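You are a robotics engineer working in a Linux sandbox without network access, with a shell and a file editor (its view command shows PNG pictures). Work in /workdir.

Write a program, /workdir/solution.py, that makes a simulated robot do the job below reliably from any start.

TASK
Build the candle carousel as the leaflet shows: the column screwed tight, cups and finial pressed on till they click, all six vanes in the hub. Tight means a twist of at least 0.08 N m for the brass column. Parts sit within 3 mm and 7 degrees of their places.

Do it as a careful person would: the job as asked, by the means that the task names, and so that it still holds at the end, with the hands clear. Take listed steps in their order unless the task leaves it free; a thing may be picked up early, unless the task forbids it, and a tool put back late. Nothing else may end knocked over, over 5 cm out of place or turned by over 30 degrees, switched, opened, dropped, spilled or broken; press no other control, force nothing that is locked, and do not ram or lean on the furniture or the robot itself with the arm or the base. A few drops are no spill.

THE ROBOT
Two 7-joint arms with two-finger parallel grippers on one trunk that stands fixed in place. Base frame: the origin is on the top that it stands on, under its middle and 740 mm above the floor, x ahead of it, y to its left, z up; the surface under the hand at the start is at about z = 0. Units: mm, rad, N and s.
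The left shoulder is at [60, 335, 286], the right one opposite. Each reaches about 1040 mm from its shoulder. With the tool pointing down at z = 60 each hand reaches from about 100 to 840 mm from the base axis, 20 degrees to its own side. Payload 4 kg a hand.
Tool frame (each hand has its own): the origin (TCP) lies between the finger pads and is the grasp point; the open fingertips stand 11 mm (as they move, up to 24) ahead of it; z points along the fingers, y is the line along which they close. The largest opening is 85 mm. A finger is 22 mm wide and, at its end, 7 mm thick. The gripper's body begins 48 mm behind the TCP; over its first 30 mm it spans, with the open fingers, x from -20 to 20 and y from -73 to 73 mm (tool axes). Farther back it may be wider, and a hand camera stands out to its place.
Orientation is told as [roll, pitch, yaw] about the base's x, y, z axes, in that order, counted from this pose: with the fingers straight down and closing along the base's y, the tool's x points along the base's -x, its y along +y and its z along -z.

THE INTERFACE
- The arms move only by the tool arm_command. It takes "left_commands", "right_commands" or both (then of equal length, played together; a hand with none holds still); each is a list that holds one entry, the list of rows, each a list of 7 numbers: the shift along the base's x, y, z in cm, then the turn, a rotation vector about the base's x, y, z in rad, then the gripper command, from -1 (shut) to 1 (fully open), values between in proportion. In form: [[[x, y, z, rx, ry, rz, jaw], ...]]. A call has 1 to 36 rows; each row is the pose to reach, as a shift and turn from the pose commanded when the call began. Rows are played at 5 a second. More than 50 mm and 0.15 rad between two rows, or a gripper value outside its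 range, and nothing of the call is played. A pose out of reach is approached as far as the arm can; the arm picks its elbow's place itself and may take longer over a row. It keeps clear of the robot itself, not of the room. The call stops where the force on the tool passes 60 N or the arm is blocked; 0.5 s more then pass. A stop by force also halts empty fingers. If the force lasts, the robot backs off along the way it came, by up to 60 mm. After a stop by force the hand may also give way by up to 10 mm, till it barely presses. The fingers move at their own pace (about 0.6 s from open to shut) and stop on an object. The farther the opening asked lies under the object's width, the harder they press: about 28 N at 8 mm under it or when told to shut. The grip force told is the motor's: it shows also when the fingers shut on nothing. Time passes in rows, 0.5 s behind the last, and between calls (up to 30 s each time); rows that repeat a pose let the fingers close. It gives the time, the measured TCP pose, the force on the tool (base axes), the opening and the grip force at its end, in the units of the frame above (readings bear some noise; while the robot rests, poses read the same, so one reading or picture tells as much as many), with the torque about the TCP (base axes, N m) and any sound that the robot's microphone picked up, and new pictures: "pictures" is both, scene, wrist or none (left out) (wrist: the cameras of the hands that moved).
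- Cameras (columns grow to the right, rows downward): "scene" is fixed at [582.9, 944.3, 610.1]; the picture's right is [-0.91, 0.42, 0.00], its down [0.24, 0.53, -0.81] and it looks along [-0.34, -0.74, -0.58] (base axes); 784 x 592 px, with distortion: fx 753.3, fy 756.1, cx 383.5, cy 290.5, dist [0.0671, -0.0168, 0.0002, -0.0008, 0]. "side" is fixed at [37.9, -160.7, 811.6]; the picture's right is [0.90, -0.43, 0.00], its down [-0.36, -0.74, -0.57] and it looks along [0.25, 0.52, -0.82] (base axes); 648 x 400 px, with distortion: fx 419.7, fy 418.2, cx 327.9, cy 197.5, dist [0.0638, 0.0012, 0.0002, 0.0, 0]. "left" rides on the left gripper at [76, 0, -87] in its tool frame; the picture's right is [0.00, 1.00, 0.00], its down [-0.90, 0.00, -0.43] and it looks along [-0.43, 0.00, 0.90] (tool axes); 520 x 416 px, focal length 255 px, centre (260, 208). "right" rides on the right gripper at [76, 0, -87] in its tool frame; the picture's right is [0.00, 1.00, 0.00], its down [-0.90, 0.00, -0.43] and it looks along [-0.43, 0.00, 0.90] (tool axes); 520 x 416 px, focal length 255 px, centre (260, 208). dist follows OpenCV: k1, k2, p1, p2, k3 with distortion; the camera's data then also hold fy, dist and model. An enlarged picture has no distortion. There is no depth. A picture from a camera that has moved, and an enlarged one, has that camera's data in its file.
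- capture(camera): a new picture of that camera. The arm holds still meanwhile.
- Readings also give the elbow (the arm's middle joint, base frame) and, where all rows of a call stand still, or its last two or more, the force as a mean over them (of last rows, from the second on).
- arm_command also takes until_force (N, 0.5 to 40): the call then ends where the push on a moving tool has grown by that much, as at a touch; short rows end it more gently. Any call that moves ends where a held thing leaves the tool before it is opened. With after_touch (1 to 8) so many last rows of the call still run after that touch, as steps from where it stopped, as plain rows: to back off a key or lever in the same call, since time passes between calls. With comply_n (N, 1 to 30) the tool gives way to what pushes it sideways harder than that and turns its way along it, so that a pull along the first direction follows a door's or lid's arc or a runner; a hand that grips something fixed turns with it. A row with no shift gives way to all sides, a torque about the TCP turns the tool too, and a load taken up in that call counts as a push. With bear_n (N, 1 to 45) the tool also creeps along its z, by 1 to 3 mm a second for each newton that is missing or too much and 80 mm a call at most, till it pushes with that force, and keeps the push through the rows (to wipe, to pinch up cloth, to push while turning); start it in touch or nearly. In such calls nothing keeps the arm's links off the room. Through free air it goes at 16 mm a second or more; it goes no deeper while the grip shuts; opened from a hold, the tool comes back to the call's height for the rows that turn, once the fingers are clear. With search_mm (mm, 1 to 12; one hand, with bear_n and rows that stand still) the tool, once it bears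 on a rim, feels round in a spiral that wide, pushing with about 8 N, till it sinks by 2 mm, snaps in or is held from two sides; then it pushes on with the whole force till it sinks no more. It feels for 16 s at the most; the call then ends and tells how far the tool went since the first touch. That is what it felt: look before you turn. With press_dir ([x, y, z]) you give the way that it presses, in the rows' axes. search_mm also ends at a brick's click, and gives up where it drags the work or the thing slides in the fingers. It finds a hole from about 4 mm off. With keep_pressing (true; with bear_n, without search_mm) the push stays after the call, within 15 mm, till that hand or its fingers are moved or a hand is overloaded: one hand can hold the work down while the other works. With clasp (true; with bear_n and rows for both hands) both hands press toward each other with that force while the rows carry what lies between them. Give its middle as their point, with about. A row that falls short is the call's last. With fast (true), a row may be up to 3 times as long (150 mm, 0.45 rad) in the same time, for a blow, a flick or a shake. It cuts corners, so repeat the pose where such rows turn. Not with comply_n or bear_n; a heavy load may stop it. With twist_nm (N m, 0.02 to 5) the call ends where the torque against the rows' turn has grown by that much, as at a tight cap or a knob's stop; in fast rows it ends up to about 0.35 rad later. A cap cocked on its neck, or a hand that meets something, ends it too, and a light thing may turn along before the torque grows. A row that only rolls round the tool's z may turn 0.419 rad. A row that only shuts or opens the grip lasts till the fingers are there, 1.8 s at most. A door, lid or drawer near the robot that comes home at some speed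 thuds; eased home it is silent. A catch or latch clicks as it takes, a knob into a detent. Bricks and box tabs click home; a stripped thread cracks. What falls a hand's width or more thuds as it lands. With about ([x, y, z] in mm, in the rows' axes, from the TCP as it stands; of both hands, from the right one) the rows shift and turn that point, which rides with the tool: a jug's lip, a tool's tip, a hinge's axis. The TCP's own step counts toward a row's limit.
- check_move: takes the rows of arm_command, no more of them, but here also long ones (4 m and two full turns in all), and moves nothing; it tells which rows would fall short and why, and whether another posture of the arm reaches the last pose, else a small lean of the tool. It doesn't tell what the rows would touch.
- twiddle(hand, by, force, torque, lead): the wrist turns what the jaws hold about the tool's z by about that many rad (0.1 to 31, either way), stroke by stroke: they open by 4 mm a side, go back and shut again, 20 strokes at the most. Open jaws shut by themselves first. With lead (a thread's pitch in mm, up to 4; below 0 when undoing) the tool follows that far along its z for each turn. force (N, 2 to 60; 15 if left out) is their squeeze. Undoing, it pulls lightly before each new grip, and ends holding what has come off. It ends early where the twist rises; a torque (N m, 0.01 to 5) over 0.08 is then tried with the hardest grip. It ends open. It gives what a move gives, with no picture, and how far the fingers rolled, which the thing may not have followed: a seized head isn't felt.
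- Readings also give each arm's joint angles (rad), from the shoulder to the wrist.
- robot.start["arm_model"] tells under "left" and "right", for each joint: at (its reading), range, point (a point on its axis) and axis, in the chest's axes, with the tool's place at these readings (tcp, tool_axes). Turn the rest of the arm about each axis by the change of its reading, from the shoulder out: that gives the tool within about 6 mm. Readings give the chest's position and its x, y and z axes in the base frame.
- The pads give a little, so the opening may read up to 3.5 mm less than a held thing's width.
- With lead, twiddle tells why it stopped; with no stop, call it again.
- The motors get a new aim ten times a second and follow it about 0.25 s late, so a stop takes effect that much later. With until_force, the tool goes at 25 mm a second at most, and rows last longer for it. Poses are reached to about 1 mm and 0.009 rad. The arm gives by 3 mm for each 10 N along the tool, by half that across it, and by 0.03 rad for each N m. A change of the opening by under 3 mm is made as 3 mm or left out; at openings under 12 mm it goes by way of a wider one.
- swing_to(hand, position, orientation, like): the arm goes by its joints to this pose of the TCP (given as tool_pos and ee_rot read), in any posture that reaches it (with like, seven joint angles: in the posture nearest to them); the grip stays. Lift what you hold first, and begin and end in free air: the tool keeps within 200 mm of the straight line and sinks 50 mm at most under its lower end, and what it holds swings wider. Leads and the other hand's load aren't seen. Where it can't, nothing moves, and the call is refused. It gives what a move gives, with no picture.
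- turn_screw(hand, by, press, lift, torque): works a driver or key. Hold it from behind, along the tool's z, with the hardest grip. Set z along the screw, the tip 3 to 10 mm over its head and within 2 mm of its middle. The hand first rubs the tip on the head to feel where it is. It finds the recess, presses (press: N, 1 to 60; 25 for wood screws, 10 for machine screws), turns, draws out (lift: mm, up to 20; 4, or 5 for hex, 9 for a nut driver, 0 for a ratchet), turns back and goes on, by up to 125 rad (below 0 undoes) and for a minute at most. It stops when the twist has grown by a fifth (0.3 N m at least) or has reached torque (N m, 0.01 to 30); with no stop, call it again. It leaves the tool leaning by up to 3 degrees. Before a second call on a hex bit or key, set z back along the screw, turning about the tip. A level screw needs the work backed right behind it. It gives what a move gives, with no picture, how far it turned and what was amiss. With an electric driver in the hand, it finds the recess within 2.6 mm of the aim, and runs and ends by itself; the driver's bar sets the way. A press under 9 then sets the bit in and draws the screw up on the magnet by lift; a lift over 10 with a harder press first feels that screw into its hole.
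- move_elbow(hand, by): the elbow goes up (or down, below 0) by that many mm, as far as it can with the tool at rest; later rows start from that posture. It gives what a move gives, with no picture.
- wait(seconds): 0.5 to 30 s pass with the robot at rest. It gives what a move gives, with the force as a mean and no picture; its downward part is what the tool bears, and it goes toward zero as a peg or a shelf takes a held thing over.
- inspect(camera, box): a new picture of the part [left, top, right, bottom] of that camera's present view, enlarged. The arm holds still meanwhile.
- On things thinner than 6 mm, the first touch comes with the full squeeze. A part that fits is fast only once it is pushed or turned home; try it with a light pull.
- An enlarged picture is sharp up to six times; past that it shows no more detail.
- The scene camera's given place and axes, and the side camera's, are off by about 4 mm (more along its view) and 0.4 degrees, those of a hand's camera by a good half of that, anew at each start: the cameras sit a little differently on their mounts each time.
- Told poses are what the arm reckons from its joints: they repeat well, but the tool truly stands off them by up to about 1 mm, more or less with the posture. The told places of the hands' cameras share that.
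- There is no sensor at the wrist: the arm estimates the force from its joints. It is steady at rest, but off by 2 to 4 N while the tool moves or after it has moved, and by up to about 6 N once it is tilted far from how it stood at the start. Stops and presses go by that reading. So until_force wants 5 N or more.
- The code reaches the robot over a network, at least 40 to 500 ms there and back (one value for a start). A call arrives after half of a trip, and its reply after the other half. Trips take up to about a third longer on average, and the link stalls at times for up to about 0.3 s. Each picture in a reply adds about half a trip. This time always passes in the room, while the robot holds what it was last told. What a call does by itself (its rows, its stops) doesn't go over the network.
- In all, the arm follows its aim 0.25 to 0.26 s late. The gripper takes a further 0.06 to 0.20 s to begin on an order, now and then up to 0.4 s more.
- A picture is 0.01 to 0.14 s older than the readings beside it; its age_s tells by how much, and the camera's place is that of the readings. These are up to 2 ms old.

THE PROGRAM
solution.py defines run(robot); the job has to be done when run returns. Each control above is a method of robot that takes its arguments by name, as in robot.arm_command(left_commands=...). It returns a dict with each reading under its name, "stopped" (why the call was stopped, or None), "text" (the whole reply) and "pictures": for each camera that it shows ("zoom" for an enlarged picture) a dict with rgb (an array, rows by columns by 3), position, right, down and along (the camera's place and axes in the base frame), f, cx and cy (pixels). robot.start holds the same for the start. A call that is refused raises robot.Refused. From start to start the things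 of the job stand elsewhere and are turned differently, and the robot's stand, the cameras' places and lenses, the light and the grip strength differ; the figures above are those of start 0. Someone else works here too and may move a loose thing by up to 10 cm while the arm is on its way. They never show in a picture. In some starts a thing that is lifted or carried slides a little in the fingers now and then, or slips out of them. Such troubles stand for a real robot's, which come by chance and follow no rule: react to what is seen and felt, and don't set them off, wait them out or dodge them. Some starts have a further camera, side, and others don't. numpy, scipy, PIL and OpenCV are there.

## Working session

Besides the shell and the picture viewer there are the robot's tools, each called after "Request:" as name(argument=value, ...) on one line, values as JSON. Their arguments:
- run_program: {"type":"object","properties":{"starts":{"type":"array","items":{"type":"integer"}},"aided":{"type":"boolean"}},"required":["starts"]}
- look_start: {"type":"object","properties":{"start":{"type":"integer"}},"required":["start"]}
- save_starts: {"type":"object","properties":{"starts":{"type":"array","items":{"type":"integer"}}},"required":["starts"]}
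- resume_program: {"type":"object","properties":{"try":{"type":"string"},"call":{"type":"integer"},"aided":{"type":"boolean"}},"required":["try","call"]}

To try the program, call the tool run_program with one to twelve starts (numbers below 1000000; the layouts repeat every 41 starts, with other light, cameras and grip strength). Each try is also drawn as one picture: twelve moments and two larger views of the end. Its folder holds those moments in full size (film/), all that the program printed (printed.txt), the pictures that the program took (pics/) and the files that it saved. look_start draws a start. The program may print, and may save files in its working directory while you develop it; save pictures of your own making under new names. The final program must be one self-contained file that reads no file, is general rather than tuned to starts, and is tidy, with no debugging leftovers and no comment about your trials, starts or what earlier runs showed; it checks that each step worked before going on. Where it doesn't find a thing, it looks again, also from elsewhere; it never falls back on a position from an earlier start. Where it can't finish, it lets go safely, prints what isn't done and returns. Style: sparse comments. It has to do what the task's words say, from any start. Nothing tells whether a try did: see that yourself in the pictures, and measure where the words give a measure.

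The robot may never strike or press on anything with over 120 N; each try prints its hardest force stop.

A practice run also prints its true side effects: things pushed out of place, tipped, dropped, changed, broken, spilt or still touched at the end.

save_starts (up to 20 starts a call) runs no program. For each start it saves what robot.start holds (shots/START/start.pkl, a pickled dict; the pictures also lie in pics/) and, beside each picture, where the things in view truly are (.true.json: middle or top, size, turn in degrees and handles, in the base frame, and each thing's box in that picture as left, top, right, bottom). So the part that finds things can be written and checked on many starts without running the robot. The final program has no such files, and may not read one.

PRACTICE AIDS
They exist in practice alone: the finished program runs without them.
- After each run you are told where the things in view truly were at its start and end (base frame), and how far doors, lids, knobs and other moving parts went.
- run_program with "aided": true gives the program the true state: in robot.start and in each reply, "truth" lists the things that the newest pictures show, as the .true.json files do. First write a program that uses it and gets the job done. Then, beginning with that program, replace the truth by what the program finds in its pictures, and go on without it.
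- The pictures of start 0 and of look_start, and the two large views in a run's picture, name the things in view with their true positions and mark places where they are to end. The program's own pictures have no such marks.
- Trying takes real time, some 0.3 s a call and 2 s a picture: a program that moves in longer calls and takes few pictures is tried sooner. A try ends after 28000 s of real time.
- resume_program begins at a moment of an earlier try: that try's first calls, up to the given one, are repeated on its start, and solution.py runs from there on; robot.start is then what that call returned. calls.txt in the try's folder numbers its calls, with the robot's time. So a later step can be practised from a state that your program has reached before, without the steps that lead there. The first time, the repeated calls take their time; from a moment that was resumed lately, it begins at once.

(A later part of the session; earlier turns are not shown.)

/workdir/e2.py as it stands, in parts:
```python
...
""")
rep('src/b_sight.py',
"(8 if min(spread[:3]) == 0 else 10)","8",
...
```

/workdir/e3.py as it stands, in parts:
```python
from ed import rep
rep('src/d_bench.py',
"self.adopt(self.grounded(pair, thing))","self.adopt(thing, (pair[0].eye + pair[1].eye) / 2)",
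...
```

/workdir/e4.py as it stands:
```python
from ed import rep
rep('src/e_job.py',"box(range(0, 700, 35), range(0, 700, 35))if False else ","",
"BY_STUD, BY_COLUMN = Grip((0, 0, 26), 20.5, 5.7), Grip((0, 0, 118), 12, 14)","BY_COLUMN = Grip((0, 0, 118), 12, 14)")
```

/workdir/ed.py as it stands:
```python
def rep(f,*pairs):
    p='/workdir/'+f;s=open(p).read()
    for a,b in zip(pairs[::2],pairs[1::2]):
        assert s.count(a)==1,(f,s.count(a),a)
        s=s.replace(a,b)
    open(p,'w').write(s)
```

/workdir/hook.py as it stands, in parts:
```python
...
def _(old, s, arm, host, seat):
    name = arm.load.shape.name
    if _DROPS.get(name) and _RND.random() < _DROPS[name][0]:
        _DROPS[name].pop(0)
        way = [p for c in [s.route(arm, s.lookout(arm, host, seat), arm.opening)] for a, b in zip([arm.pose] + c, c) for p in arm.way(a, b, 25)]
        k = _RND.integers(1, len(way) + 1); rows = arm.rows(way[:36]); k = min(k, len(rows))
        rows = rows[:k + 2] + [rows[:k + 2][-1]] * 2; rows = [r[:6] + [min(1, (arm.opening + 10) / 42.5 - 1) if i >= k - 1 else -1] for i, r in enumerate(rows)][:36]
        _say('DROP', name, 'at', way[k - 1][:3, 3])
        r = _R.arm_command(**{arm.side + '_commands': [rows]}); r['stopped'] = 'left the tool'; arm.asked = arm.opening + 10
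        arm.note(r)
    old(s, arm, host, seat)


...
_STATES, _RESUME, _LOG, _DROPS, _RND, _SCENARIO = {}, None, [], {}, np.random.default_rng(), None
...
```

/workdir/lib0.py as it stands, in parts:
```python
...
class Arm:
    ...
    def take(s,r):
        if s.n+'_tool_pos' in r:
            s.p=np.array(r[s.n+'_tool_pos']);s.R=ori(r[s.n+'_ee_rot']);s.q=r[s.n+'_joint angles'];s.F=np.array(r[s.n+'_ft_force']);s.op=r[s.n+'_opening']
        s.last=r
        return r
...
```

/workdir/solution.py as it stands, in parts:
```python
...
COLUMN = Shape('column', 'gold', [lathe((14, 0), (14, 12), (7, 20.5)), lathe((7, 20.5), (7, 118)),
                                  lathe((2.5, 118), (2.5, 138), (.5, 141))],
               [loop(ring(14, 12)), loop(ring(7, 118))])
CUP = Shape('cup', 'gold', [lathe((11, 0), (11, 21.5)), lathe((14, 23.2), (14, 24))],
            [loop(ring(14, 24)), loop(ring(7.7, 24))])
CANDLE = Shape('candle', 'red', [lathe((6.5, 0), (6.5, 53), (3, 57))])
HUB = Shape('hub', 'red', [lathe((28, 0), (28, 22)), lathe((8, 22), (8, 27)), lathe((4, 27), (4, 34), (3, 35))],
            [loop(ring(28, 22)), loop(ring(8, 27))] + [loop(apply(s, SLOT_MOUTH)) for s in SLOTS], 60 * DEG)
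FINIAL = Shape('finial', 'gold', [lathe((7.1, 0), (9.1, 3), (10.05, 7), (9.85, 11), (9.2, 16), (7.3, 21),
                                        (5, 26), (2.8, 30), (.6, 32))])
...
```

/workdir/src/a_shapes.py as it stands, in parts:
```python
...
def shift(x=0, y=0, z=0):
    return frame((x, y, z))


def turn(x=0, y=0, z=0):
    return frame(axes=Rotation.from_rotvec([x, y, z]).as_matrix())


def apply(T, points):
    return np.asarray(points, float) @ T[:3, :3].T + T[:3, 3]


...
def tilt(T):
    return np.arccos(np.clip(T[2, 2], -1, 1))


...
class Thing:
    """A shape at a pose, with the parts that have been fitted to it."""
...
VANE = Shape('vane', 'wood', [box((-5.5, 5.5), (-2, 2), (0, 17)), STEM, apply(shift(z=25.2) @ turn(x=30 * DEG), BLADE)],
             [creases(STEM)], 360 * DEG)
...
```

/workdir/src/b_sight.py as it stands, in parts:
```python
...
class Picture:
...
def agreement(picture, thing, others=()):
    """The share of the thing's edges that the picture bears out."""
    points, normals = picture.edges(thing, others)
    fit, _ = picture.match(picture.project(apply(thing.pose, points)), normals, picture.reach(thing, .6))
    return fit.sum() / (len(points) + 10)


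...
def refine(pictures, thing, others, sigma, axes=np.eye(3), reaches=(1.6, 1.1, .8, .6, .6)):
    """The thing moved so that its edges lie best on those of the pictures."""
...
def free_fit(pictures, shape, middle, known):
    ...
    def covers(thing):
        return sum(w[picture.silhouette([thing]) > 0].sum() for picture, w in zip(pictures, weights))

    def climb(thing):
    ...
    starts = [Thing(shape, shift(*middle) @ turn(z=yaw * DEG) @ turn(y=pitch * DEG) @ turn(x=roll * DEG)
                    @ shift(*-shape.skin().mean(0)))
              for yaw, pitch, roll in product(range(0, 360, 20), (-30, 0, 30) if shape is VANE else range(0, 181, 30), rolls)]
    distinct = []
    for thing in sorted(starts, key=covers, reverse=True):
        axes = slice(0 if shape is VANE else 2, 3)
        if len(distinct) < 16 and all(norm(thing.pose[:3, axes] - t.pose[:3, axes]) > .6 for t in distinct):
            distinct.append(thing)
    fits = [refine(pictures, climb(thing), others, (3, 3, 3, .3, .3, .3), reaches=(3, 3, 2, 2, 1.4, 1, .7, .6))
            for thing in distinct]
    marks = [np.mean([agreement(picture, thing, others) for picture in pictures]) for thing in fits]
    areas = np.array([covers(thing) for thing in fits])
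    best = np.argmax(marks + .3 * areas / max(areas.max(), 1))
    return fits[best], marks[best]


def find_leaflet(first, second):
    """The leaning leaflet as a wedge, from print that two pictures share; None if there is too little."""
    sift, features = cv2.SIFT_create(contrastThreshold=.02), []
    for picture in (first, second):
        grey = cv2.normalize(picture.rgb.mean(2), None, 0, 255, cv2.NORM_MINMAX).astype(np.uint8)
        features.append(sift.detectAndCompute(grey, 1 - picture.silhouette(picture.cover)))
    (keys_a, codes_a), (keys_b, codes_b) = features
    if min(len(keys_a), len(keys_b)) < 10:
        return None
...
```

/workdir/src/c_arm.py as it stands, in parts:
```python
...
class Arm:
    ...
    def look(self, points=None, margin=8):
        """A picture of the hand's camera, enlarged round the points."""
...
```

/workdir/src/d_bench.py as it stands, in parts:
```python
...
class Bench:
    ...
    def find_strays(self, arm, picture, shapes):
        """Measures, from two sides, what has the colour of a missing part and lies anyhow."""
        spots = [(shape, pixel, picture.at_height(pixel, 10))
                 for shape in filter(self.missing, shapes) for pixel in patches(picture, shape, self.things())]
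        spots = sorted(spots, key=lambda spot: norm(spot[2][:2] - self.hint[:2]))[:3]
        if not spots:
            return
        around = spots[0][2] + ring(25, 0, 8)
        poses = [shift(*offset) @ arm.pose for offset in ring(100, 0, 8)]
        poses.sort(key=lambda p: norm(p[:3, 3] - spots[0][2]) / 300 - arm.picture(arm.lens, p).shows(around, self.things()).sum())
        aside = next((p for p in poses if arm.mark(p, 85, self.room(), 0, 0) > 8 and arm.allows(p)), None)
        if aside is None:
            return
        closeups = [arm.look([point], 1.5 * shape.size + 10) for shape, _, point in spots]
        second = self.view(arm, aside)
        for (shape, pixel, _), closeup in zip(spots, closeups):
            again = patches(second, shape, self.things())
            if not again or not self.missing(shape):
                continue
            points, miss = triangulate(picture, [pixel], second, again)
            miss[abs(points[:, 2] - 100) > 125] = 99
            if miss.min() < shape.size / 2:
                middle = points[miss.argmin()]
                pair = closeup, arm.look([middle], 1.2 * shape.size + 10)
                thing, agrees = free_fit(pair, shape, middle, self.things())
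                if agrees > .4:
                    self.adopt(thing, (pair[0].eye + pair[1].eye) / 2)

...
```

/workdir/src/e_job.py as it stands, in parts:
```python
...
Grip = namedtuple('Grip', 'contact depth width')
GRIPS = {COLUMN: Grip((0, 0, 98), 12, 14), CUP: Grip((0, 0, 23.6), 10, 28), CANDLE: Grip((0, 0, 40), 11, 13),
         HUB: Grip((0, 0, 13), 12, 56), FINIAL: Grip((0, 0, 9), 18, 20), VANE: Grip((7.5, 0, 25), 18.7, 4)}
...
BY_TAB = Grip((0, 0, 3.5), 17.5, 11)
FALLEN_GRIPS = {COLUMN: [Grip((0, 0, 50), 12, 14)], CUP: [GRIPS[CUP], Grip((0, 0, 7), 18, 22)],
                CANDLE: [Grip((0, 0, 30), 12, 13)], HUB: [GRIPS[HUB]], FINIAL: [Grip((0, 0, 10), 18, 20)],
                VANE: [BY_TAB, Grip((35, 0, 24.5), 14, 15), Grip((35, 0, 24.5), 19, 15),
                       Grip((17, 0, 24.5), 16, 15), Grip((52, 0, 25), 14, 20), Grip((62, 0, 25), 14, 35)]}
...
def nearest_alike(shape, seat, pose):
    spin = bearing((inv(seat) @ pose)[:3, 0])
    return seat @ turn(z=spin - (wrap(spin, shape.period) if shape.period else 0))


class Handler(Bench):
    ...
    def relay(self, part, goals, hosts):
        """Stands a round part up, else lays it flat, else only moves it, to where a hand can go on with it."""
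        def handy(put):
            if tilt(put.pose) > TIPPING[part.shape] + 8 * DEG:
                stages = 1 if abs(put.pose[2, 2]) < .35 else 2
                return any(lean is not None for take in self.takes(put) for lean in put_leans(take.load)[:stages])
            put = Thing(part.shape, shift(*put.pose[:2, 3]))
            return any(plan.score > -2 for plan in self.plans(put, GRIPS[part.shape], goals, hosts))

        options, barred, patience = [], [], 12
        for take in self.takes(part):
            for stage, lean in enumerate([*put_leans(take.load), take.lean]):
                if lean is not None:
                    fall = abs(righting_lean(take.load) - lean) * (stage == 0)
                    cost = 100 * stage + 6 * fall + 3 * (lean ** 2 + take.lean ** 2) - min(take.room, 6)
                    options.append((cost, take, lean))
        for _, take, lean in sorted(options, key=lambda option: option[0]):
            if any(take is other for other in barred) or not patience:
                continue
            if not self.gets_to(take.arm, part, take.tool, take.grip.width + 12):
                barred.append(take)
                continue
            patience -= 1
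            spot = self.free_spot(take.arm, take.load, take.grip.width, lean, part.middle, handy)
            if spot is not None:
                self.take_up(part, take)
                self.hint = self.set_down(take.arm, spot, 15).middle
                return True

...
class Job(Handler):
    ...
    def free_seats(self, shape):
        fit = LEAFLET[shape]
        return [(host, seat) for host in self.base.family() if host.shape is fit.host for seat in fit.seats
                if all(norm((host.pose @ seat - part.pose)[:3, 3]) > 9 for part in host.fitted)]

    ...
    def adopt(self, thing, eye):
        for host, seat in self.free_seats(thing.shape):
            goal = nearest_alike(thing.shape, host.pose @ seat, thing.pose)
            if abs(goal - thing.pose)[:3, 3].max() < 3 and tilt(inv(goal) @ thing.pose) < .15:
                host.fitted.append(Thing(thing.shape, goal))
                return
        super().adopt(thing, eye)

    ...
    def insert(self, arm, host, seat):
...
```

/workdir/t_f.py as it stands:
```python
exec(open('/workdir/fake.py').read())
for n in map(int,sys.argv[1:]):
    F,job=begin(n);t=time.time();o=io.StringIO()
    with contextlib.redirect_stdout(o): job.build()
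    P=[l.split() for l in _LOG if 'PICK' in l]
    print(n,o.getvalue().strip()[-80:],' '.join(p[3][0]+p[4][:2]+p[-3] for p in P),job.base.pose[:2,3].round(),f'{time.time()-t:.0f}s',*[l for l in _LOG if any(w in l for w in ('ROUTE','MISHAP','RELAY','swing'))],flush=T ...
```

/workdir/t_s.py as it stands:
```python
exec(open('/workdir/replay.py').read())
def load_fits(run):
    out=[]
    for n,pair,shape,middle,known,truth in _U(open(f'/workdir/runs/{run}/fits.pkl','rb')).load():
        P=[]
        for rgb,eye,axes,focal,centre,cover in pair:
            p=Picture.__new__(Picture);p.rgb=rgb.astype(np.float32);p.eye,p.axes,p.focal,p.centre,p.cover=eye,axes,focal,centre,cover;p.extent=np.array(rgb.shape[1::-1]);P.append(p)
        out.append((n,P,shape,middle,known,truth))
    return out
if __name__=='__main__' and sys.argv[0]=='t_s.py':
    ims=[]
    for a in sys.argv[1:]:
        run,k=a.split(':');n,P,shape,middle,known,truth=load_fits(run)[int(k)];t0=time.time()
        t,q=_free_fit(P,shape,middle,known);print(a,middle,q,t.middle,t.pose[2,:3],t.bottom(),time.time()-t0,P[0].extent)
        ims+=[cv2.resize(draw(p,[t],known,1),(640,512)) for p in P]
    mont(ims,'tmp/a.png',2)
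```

View /workdir/tmp/a.png

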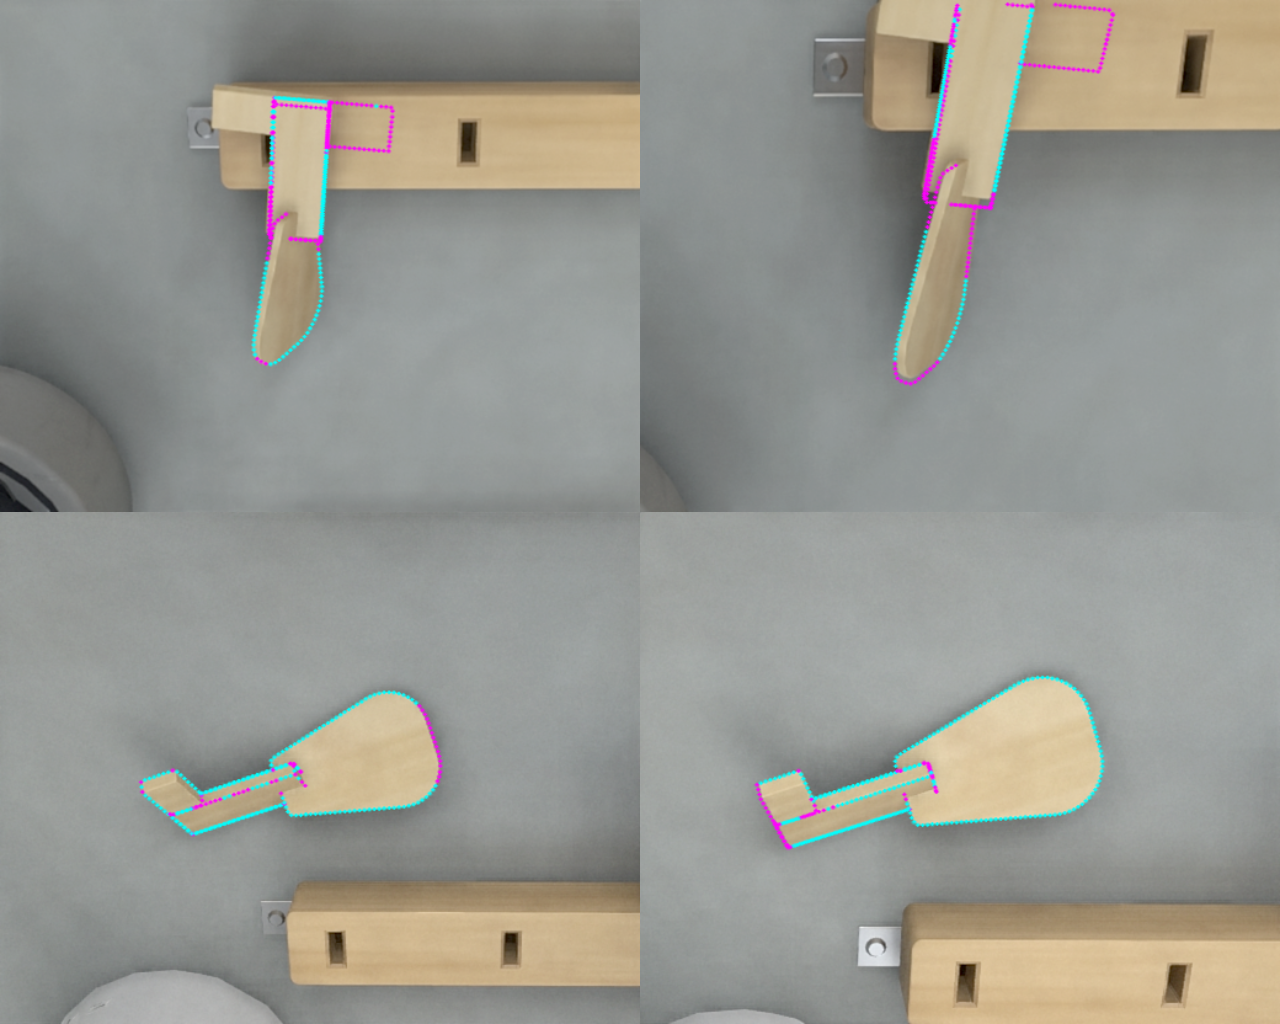

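```bash
cd /workdir; cat > /tmp/e.py <<'E'
from ed import rep
rep('src/b_sight.py',
"""    fits = [refine(pictures, climb(thing), others, (3, 3, 3, .3, .3, .3), reaches=(3, 3, 2, 2, 1.4, 1, .7, .6))
            for thing in distinct]
    marks = [np.mean([agreement(picture, thing, others) for picture in pictures]) for thing in fits]
    areas = np.array([covers(thing) for thing in fits])
    best = np.argmax(marks + .3 * areas / max(areas.max(), 1))
    return fits[best], marks[best]
""",
"""    climbed = [climb(thing) for thing in distinct]
    most = max(1, *map(covers, climbed))

    def polish(thing):
        thing = refine(pictures, thing, others, (3, 3, 3, .3, .3, .3), reaches=(3, 3, 2, 2, 1.4, 1, .7, .6))
        agrees = np.mean([agreement(picture, thing, others) for picture in pictures])
        return agrees + .3 * covers(thing) / most, agrees, thing

    fits = sorted(map(polish, climbed), key=lambda fit: -fit[0])
    # A part turned over looks much the same, so the best fits are tried that way too.
    pivot, flips = (shift(z=24.5), (0, 1, 2)) if shape is VANE else (shift(*shape.middle), (0, 2))
    for (_, _, thing), quarters in product(fits[:4], flips + (3,) * (shape is VANE)):
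        fits.append(polish(Thing(shape, thing.pose @ pivot @ turn(x=quarters * np.pi / 2) @ inv(pivot))))
    _, agrees, thing = max(fits, key=lambda fit: fit[0])
    return thing, agrees
""")
rep('src/b_sight.py',"""    pivot, flips = (shift(z=24.5), (0, 1, 2)) if shape is VANE else (shift(*shape.middle), (0, 2))
    for (_, _, thing), quarters in product(fits[:4], flips + (3,) * (shape is VANE)):
""","""    pivot, flips = (shift(z=24.5), range(4)) if shape is VANE else (shift(*shape.middle), (0, 2))
    for (_, _, thing), quarters in product(fits[:4], flips):
""")
E
python /tmp/e.py 2>&1 || PYTHONPATH=/workdir python /tmp/e.py; python - <<'E'
exec(open('/workdir/t_s.py').read().split("if __name__")[0])
import glob
for d in sorted(glob.glob('/workdir/runs/019*')):
    print(d,[(f[0],f[2].name) for f in load_fits(d.split('/')[-1])])
E
python t_s.py 019_start15:0 019_start4:0
```

```text
/workdir/runs/019_start15 [(524, 'vane')]
/workdir/runs/019_start31 [(639, 'vane'), (650, 'vane'), (666, 'vane'), (677, 'vane')]
/workdir/runs/019_start4 [(525, 'vane')]
/workdir/runs/019_start6 [(676, 'candle'), (718, 'candle'), (761, 'candle')]
019_start15:0 [ 26.2 139.9  -5.2] 0.572086159163104 [  5.3 141.1  21.7] [-0.3 -1.  -0. ] -1.8854115466105625 2.777514934539795 [520 416]
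019_start4:0 [104.9 204.9  14.2] 0.7142020332013969 [110.9 210.   13.5] [ 0.   0.7 -0.7] 1.8632733218000155 3.152867078781128 [520 416]
```

```bash
cd /workdir; python t_s.py 019_start15:0 019_start31:0 019_start31:2 019_start6:0; grep STRAY runs/019_start15/log.txt runs/019_start31/log.txt runs/019_start6/log.txt | cut -c1-220
```

```text
019_start15:0 [ 26.2 139.9  -5.2] 0.572086159163104 [  5.3 141.1  21.7] [-0.3 -1.  -0. ] -1.8854115466105625 2.761469602584839 [520 416]
019_start31:0 [348.7 226.7 155.8] 0.266483035755478 [367.3 215.9 173.2] [-0.6  0.8 -0.1] 139.39914958458192 4.844547986984253 [520 416]
019_start31:2 [349.3 226.8 156.2] 0.26518552298450726 [366.3 216.  173.4] [-0.7  0.7 -0. ] 138.50618279961168 5.150813817977905 [520 416]
019_start6:0 [307.2 310.7  62.6] 0.6457019409012665 [308.  309.7  51.1] [0.  0.1 1. ] 22.24194434068902 2.4852945804595947 [520 416]
runs/019_start15/log.txt:[524 822s]   STRAY vane 0.40 bottom -2.3 up [-0.3  1.   0. ] at [ 16.8 150.5  21.3] err [13.8  7.5 -1.7] tilt 89.1/92 yaw -50/-52.0
runs/019_start31/log.txt:[639 960s]   STRAY vane 0.27 bottom 139.4 up [-0.6  0.8 -0.1] at [367.2 215.9 173.1] err [-7.8 -5.1 11.1] tilt 93.5/3 yaw 171/-21.0
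runs/019_start31/log.txt:[650 973s]   STRAY vane 0.76 bottom 146.2 up [-0.  0.  1.] at [374.7 220.7 162.6] err [-0.3 -0.3  0.6] tilt 3.4/3 yaw -21/-21.0
runs/019_start31/log.txt:[666 987s]   STRAY vane 0.26 bottom 138.3 up [-0.7  0.7 -0. ] at [366.6 215.9 173.6] err [-8.4 -5.1 11.6] tilt 92.0/3 yaw 171/-21.0
runs/019_start31/log.txt:[677 999s]   STRAY vane 0.73 bottom 157.9 up [-0. -0. -1.] at [374.6 219.9 177.2] err [-0.4 -1.1 15.2] tilt 176.5/3 yaw -21/-21.0
runs/019_start6/log.txt:[676 1091s]   STRAY candle 0.65 bottom 22.0 up [ 0. -0.  1.] at [307.9 309.9  53.3] err [-0.1 -1.1 -0.7] tilt 2.3/0 yaw -12/169.0
runs/019_start6/log.txt:[718 1136s]   STRAY candle 0.72 bottom 22.2 up [ 0. -0.  1.] at [307.6 310.2  53.3] err [-0.4 -0.8 -0.7] tilt 1.4/0 yaw -12/169.0
runs/019_start6/log.txt:[761 1185s]   STRAY candle 0.59 bottom 20.7 up [-0.1  0.1  1. ] at [308.8 308.7  52.1] err [ 0.8 -2.3 -1.9] tilt 4.9/0 yaw 162/169.0
```

View /workdir/tmp/a.png

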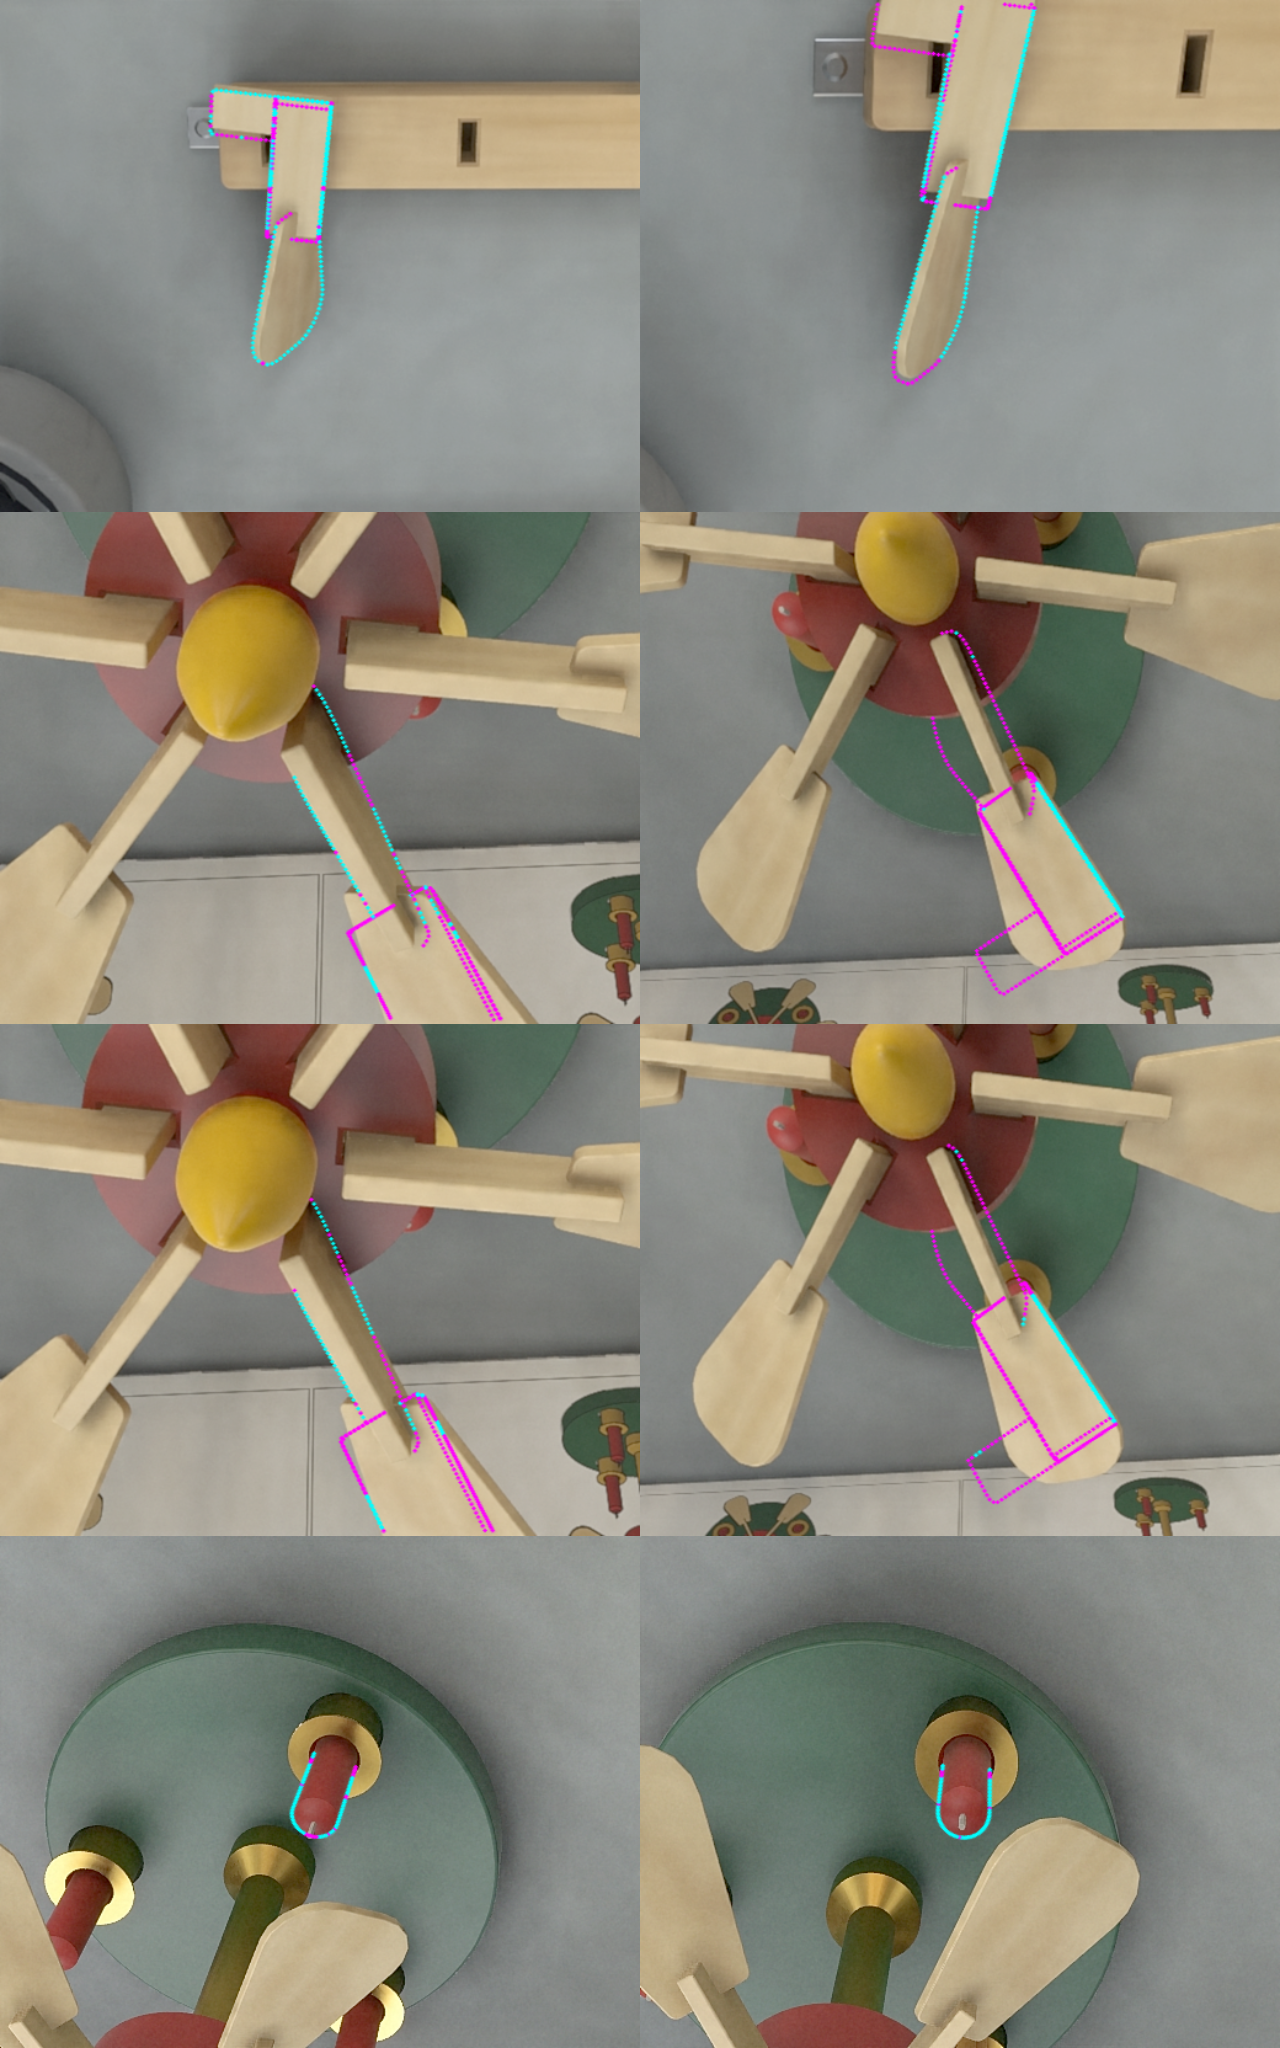

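```bash
cd /workdir; cat > /tmp/e.py <<'E'
import sys; sys.path.insert(0,'/workdir')
from ed import rep
s=open('src/b_sight.py').read()
a=s.index("    def polish(thing):"); b=s.index("def find_leaflet")
s=s[:a]+'''    def polish(thing, reaches=(3, 3, 2, 2, 1.4, 1, .7, .6)):
        thing = refine(pictures, thing, others, (3, 3, 3, .3, .3, .3), reaches=reaches)
        agrees = np.mean([agreement(picture, thing, others) for picture in pictures])
        return agrees + .3 * covers(thing) / most, agrees, thing

    # A part that is turned over looks much the same, so the best fits are tried that way too.
    pivot = shift(36, 0, 24.5) if shape is VANE else shift(*shape.middle)
    flips = [turn(x=k * np.pi / 2) for k in (range(4) if shape is VANE else (0, 2))] + [turn(y=np.pi), turn(z=np.pi)]
    fits = sorted(map(polish, climbed), key=lambda fit: -fit[0])
    fits += [polish(Thing(shape, fit[2].pose @ pivot @ flip @ inv(pivot))) for fit in fits[:4] for flip in flips]
    for _ in range(2):
        best = max(fits, key=lambda fit: fit[0])
        fits = [best] + [polish(Thing(shape, best[2].pose @ shift(*step)), (1.6, 1.4, 1, .7, .6))
                         for step in 2.5 * np.r_[np.eye(3), -np.eye(3)]]
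    _, agrees, thing = max(fits, key=lambda fit: fit[0])
    return thing, agrees


'''+s[b:]
open('src/b_sight.py','w').write(s)
rep('src/d_bench.py',"arm.look([middle], 1.2 * shape.size + 10)","arm.look([middle], 1.5 * shape.size + 10)","if agrees > .4:\n                    self.adopt","if agrees > .45:\n                    self.adopt")
E
python /tmp/e.py; python t_s.py 019_start15:0 019_start31:0 019_start31:1 019_start31:2 019_start31:3 019_start6:0 019_start4:0
```

```text
019_start15:0 [ 26.2 139.9  -5.2] 0.624020553545688 [  4.3 142.3  22.6] [-0.2 -1.  -0. ] -0.53885691619287 3.9502604007720947 [520 416]
019_start31:0 [348.7 226.7 155.8] 0.26837814970759416 [367.9 215.9 173.7] [-0.6  0.8 -0.1] 140.23253271430454 6.916034698486328 [520 416]
019_start31:1 [393.7 211.1 176.4] 0.7565593471359853 [374.6 220.7 162.7] [-0.   0.1  1. ] 146.31175683143354 6.899293899536133 [520 416]
019_start31:2 [349.3 226.8 156.2] 0.2713376547923697 [366.  216.1 173.6] [-0.7  0.8 -0. ] 138.98180752969174 6.861394166946411 [520 416]
019_start31:3 [393.8 211.4 175.5] 0.7332775439860396 [374.4 220.  177. ] [-0. -0. -1.] 157.7988843048351 6.899613380432129 [520 416]
019_start6:0 [307.2 310.7  62.6] 0.6457019409012665 [308.  309.7  51.1] [0.  0.1 1. ] 22.24194434068902 3.8038299083709717 [520 416]
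019_start4:0 [104.9 204.9  14.2] 0.7142020332013969 [110.9 210.   13.5] [ 0.   0.7 -0.7] 1.8632733218000155 4.616571426391602 [520 416]
```

```bash
cd /workdir; cat > /tmp/e.py <<'E'
import sys; sys.path.insert(0,'/workdir')
from ed import rep
rep('src/e_job.py',"""        for host, seat in self.free_seats(thing.shape):
            goal = nearest_alike(thing.shape, host.pose @ seat, thing.pose)
            if abs(goal - thing.pose)[:3, 3].max() < 3 and tilt(inv(goal) @ thing.pose) < .15:
""","""        axis = [(0, 0, 24.5), (30, 0, 24.5)] if thing.shape is VANE else [(0, 0, 0), (0, 0, 25)]
        for host, seat in self.free_seats(thing.shape):
            goal = nearest_alike(thing.shape, host.pose @ seat, thing.pose)
            if abs(apply(goal, axis) - apply(thing.pose, axis)).max() < 3:
""")
E
python /tmp/e.py; (timeout 550 python t_r.py CUP 0 10; timeout 200 python t_r.py FINIAL 0 6) > /tmp/o1.txt 2>&1 & (timeout 300 python t_r.py CANDLE 0 6;  timeout 300 python t_r.py HUB 0 8; timeout 200 python t_r.py COLUMN 0 6) > /tmp/o2.txt 2>&1; wait; cut -c1-230 /tmp/o1.txt /tmp/o2.txt
```

```text
0 rest 1 [467. 436.] gap 21 ok 5s PICK left t0 l0 y175 | PUT base t0 d-0.0 l0 | PICK left t180 l45 y-109 | PUT cup t90 d0.0 l45 | PICK left t83 l30 y-60 | PUT cup t8 d0.0 l45 | PICK left t0 l10 y175
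1 rest 1 [349. 361.] gap 21 ok 4s PICK left t0 l0 y175 | PUT base t0 d-0.0 l0 | PICK left t180 l45 y-155 | PUT cup t90 d0.0 l45 | PICK left t83 l37 y120 | PUT cup t0 d-0.0 l45 | PICK left t0 l10 y-165
2 rest 0 [419. 387.] gap 21 ok 2s PICK left t0 l0 y175 | PUT base t0 d-0.0 l0 | PICK left t0 l10 y-170
3 rest 0 [471. 525.] gap 21 ok 2s PICK left t0 l0 y175 | PUT base t0 d-0.0 l0 | PICK left t0 l10 y-152
4 rest 2 [428. 400.] gap 21 ok 3s PICK left t0 l0 y175 | PUT base t0 d-0.0 l0 | PICK left t83 l30 y-116 | PUT cup t8 d0.0 l45 | PICK left t0 l10 y-160
5 rest 2 [376. 369.] gap 21 ok 3s PICK left t0 l0 y175 | PUT base t0 d-0.0 l0 | PICK left t83 l37 y-158 | PUT cup t0 d0.0 l45 | PICK left t0 l10 y-160
6 rest 1 [416. 374.] gap 21 ok 9s PICK left t0 l0 y175 | PUT base t0 d-0.0 l0 | PICK left t180 l45 y-114 | PUT cup t90 d0.0 l45 | PICK right t83 l37 y-90 | PUT cup t0 d-0.0 l45 | PICK right t0 l10 y-145
7 rest 1 [464. 409.] gap 21 ok 5s PICK left t0 l0 y175 | PUT base t0 d-0.0 l0 | PICK left t180 l45 y-33 | PUT cup t90 d-0.0 l45 | PICK left t83 l37 y120 | PUT cup t0 d-0.0 l45 | PICK left t0 l10 y-155
8 rest 0 [488. 481.] gap 21 ok 2s PICK left t0 l0 y175 | PUT base t0 d-0.0 l0 | PICK left t0 l10 y-157
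9 rest 2 [356. 457.] gap 21 ok 3s PICK left t0 l0 y175 | PUT base t0 d-0.0 l0 | PICK left t83 l45 y-73 | PUT cup t0 d-0.0 l38 | PICK left t0 l10 y-160
0 rest 1 [366. 450.] gap 21 ok 2s PICK left t97 l45 y146 | PUT finial t0 d7.8 l52 | PICK left t0 l0 y-150
1 rest 0 [270. 491.] gap 21 ok 0s PICK left t0 l0 y-140
2 rest 1 [308. 496.] gap 21 ok 4s PICK right t97 l52 y-119 | PUT finial t0 d7.0 l45 | PICK left t0 l0 y-160
3 rest 1 [298. 550.] gap 21 ok 1s PICK left t97 l45 y-142 | PUT finial t0 d7.8 l52 | PICK left t0 l0 y-140
4 rest 1 [336. 493.] gap 21 ok 5s PICK right t97 l52 y-116 | PUT finial t0 d7.0 l45 | PICK left t0 l0 y-160
5 rest 1 [315. 365.] gap 21 ok 1s PICK left t97 l45 y-158 | PUT finial t0 d7.8 l52 | PICK left t0 l0 y-160
0 rest 1 [492. 371.] gap 1 no hand can take the candle 1s PICK left t0 l0 y175 | PUT base t0 d-0.0 l0
1 rest 1 [500. 406.] gap 4 no hand can take the candle 1s PICK left t0 l0 y175 | PUT base t0 d-0.0 l0
2 rest 0 [495. 316.] gap 5 ok 2s PICK left t0 l0 y175 | PUT base t0 d-0.0 l0 | PICK left t0 l0 y-49
3 rest 0 [435. 358.] gap 21 ok 2s PICK left t0 l0 y175 | PUT base t0 d-0.0 l0 | PICK left t0 l0 y-175
4 rest 1 [479. 374.] gap 7 ok 3s PICK left t0 l0 y175 | PUT base t0 d-0.0 l0 | PICK left t90 l7 y170 | PUT candle t90 d0.3 l7 | PICK left t90 l37 y180 | PUT candle t0 d-0.0 l52 | PICK left t0 l0 y-170
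5 rest 1 [480. 350.] gap 14 ok 3s PICK left t0 l0 y175 | PUT base t0 d-0.0 l0 | PICK left t90 l0 y-160 | PUT candle t90 d0.3 l0 | PICK left t90 l45 y-60 | PUT candle t0 d-0.0 l45 | PICK left t0 l0 y180
0 rest 2 [276. 492.] gap 21 ok 3s PICK left t0 l0 y175 | PUT base t0 d-0.0 l0 | PICK left t153 l30 y146 | PUT hub t90 d-0.0 l33 | PICK left t90 l22 y120 | PUT hub t22 d0.0 l45 | PICK left t0 l0 y-160
1 rest 1 [231. 445.] gap 21 ok 2s PICK left t0 l0 y175 | PUT base t0 d-0.0 l0 | PICK left t90 l7 y-140 | PUT hub t53 d0.0 l45 | PICK left t0 l0 y-160
2 rest 2 [243. 387.] gap 21 ok 4s PICK left t0 l0 y175 | PUT base t0 d-0.0 l0 | PICK right t153 l30 y-119 | PUT hub t90 d0.0 l33 | PICK left t90 l45 y-60 | PUT hub t0 d2.0 l45 | PICK left t0 l0 y-140
3 rest 2 [277. 462.] gap 21 ok 3s PICK left t0 l0 y175 | PUT base t0 d-0.0 l0 | PICK left t153 l30 y-142 | PUT hub t90 d-0.0 l33 | PICK left t90 l45 y-60 | PUT hub t0 d2.0 l45 | PICK left t0 l0 y-160
4 rest 2 [345. 437.] gap 21 ok 4s PICK left t0 l0 y175 | PUT base t0 d-0.0 l0 | PICK right t153 l30 y-116 | PUT hub t90 d0.0 l33 | PICK left t90 l37 y-60 | PUT hub t7 d-0.0 l45 | PICK left t0 l0 y-160
5 rest 2 [224. 431.] gap 21 ok 4s PICK left t0 l0 y175 | PUT base t0 d-0.0 l0 | PICK left t153 l30 y-160 | PUT hub t90 d0.0 l33 | PICK left t90 l45 y120 | PUT hub t0 d2.0 l45 | PICK left t0 l0 y-140
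6 rest 1 [199. 475.] gap 21 ok 8s PICK left t0 l0 y175 | PUT base t0 d-0.0 l0 | PICK left t90 l15 y-90 | PUT hub t90 d0.0 l15 | PICK left t90 l0 y60 | PUT hub t45 d-0.0 l45 | PICK left t0 l0 y-150
7 rest 2 [261. 431.] gap 21 ok 4s PICK left t0 l0 y175 | PUT base t0 d-0.0 l0 | PICK left t153 l30 y-78 | PUT hub t90 d0.0 l33 | PICK left t90 l45 y120 | PUT hub t0 d2.0 l45 | PICK left t0 l0 y-160
0 rest 1 [421. 309.] gap 8 no hand can take the column 0s 
1 rest 0 [414. 263.] gap 15 ok 0s PICK left t0 l0 y170
2 rest 1 [334. 295.] gap 6 no hand can take the column 0s 
3 rest 1 [376. 348.] gap 10 no hand can take the column 0s 
4 rest 1 [444. 331.] gap 3 ok 2s PICK left t94 l0 y170 | PUT column t90 d0.0 l4 | PICK left t94 l45 y-120 | PUT column t0 d-0.0 l49 | PICK left t0 l0 y-170
5 rest 1 [401. 341.] gap 1 no hand can take the column 0s 
```

```bash
cd /workdir; cat > /tmp/e.py <<'E'
import sys; sys.path.insert(0,'/workdir')
from ed import rep
rep('src/e_job.py',"""FALLEN_GRIPS = {COLUMN: [Grip((0, 0, 50), 12, 14)], CUP: [GRIPS[CUP], Grip((0, 0, 7), 18, 22)],
                CANDLE: [Grip((0, 0, 30), 12, 13)], HUB: [GRIPS[HUB]], FINIAL: [Grip((0, 0, 10), 18, 20)],
""","""FALLEN_GRIPS = {COLUMN: [Grip((0, 0, z), 12, 14) for z in (50, 35, 70, 90)],
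                CUP: [GRIPS[CUP], Grip((0, 0, 7), 18, 22)], CANDLE: [Grip((0, 0, z), 12, 13) for z in (30, 45, 10)],
                HUB: [GRIPS[HUB]], FINIAL: [Grip((0, 0, 10), 18, 20)],
""","""                    cost = 100 * stage + 6 * fall + 3 * (lean ** 2 + take.lean ** 2) - min(take.room, 6)
""","""                    cost = 100 * stage + 6 * fall + 3 * (lean ** 2 + take.lean ** 2) - min(take.room, 6)
                    cost += 2 * FALLEN_GRIPS[part.shape].index(take.grip)
""")
rep('hook.py',"k = _RND.integers(1, len(way) + 1)","k = _RND.integers(1, min(9, len(way)) + 1)")
E
python /tmp/e.py; timeout 200 python t_r.py COLUMN 0 8 | cut -c1-200 & timeout 300 python t_r.py CANDLE 0 8 | cut -c1-200; wait; python t_f.py 0 1 2 | cut -c1-250; python build.py dev; echo "_DROPS = {'vane': [.6, .6, .6]}" >> solution.py; tail -3 solution.py
```

```text
0 rest 1 [421. 309.] gap 8 ok 2s PICK right t94 l45 y-113 | PUT column t0 d-0.0 l49 | PICK left t0 l0 y180
1 rest 0 [414. 263.] gap 15 ok 0s PICK left t0 l0 y170
2 rest 1 [334. 295.] gap 6 no hand can take the column 1s 
3 rest 1 [376. 348.] gap 10 no hand can take the column 1s 
4 rest 1 [444. 331.] gap 3 ok 2s PICK left t94 l0 y170 | PUT column t90 d0.0 l4 | PICK left t94 l45 y-120 | PUT column t0 d-0.0 l49 | PICK left t0 l0 y-170
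5 rest 1 [401. 341.] gap 1 ok 2s PICK left t94 l7 y-160 | PUT column t90 d0.0 l11 | PICK left t94 l45 y150 | PUT column t0 d0.0 l49 | PICK left t0 l0 y-170
6 rest 0 [438. 334.] gap 7 ok 0s PICK left t0 l0 y-179
7 rest 1 [428. 295.] gap 2 ok 5s PICK left t94 l0 y-173 | PUT column t90 d0.0 l4 | PICK left t94 l0 y180 | PUT column t90 d0.0 l4 | PICK left t94 l45 y-30 | PUT column t0 d-0.0 l49 | PICK left t0 l0 y
0 rest 1 [492. 371.] gap 1 ok 5s PICK left t0 l0 y175 | PUT base t0 d-0.0 l0 | PICK left t90 l0 y-14 | PUT candle t90 d0.3 l0 | PICK left t90 l37 y-120 | PUT candle t0 d11.8 l53 | PICK left t0 l0 y-16
1 rest 1 [500. 406.] gap 4 no hand can take the candle 2s PICK left t0 l0 y175 | PUT base t0 d-0.0 l0
2 rest 0 [495. 316.] gap 5 ok 2s PICK left t0 l0 y175 | PUT base t0 d-0.0 l0 | PICK left t0 l0 y-49
3 rest 0 [435. 358.] gap 21 ok 2s PICK left t0 l0 y175 | PUT base t0 d-0.0 l0 | PICK left t0 l0 y-175
4 rest 1 [479. 374.] gap 7 ok 4s PICK left t0 l0 y175 | PUT base t0 d-0.0 l0 | PICK left t90 l7 y170 | PUT candle t90 d0.3 l7 | PICK left t90 l37 y180 | PUT candle t0 d-0.0 l52 | PICK left t0 l0 y-170
5 rest 1 [480. 350.] gap 14 ok 3s PICK left t0 l0 y175 | PUT base t0 d-0.0 l0 | PICK left t90 l37 y-160 | PUT candle t0 d8.3 l53 | PICK left t0 l0 y-170
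6 rest 1 [464. 398.] gap 21 ok 3s PICK left t0 l0 y175 | PUT base t0 d-0.0 l0 | PICK left t90 l37 y-90 | PUT candle t0 d-0.0 l53 | PICK left t0 l0 y-170
7 rest 1 [491. 368.] gap 7 ok 4s PICK left t0 l0 y175 | PUT base t0 d-0.0 l0 | PICK left t90 l7 y102 | PUT candle t90 d0.3 l7 | PICK left t90 l37 y-90 | PUT candle t0 d-0.0 l52 | PICK left t0 l0 y180
0 the carousel is built lco0 lba0 lcu10 lcu10 lcu10 lca0 lca0 lca0 lhu0 lfi0 rva22 rva2 rva2 rva2 rva2 rva2 [320. 256.] 17s
1 the carousel is built lco0 lba0 lcu10 lcu10 lcu10 lca0 lca0 lca0 lhu10 lfi0 rva22 rva2 rva2 rva2 rva2 rva2 [320. 256.] 15s
2 the carousel is built lco0 lba0 lcu10 lcu10 lcu10 lca0 lca0 lca0 lhu10 lfi0 rva22 rva2 rva2 rva2 rva2 rva2 [320. 256.] 15s
1898 lines
        if type(robot).__name__ != 'Replay': 
            _P(open('fits.pkl', 'wb')).dump(_FITS); _pickle.dump((_R.log, _STATES), open('record.pkl', 'wb')); open('log.txt', 'w').write('\n'.join(_LOG) + '\n')
_DROPS = {'vane': [.6, .6, .6]}
```

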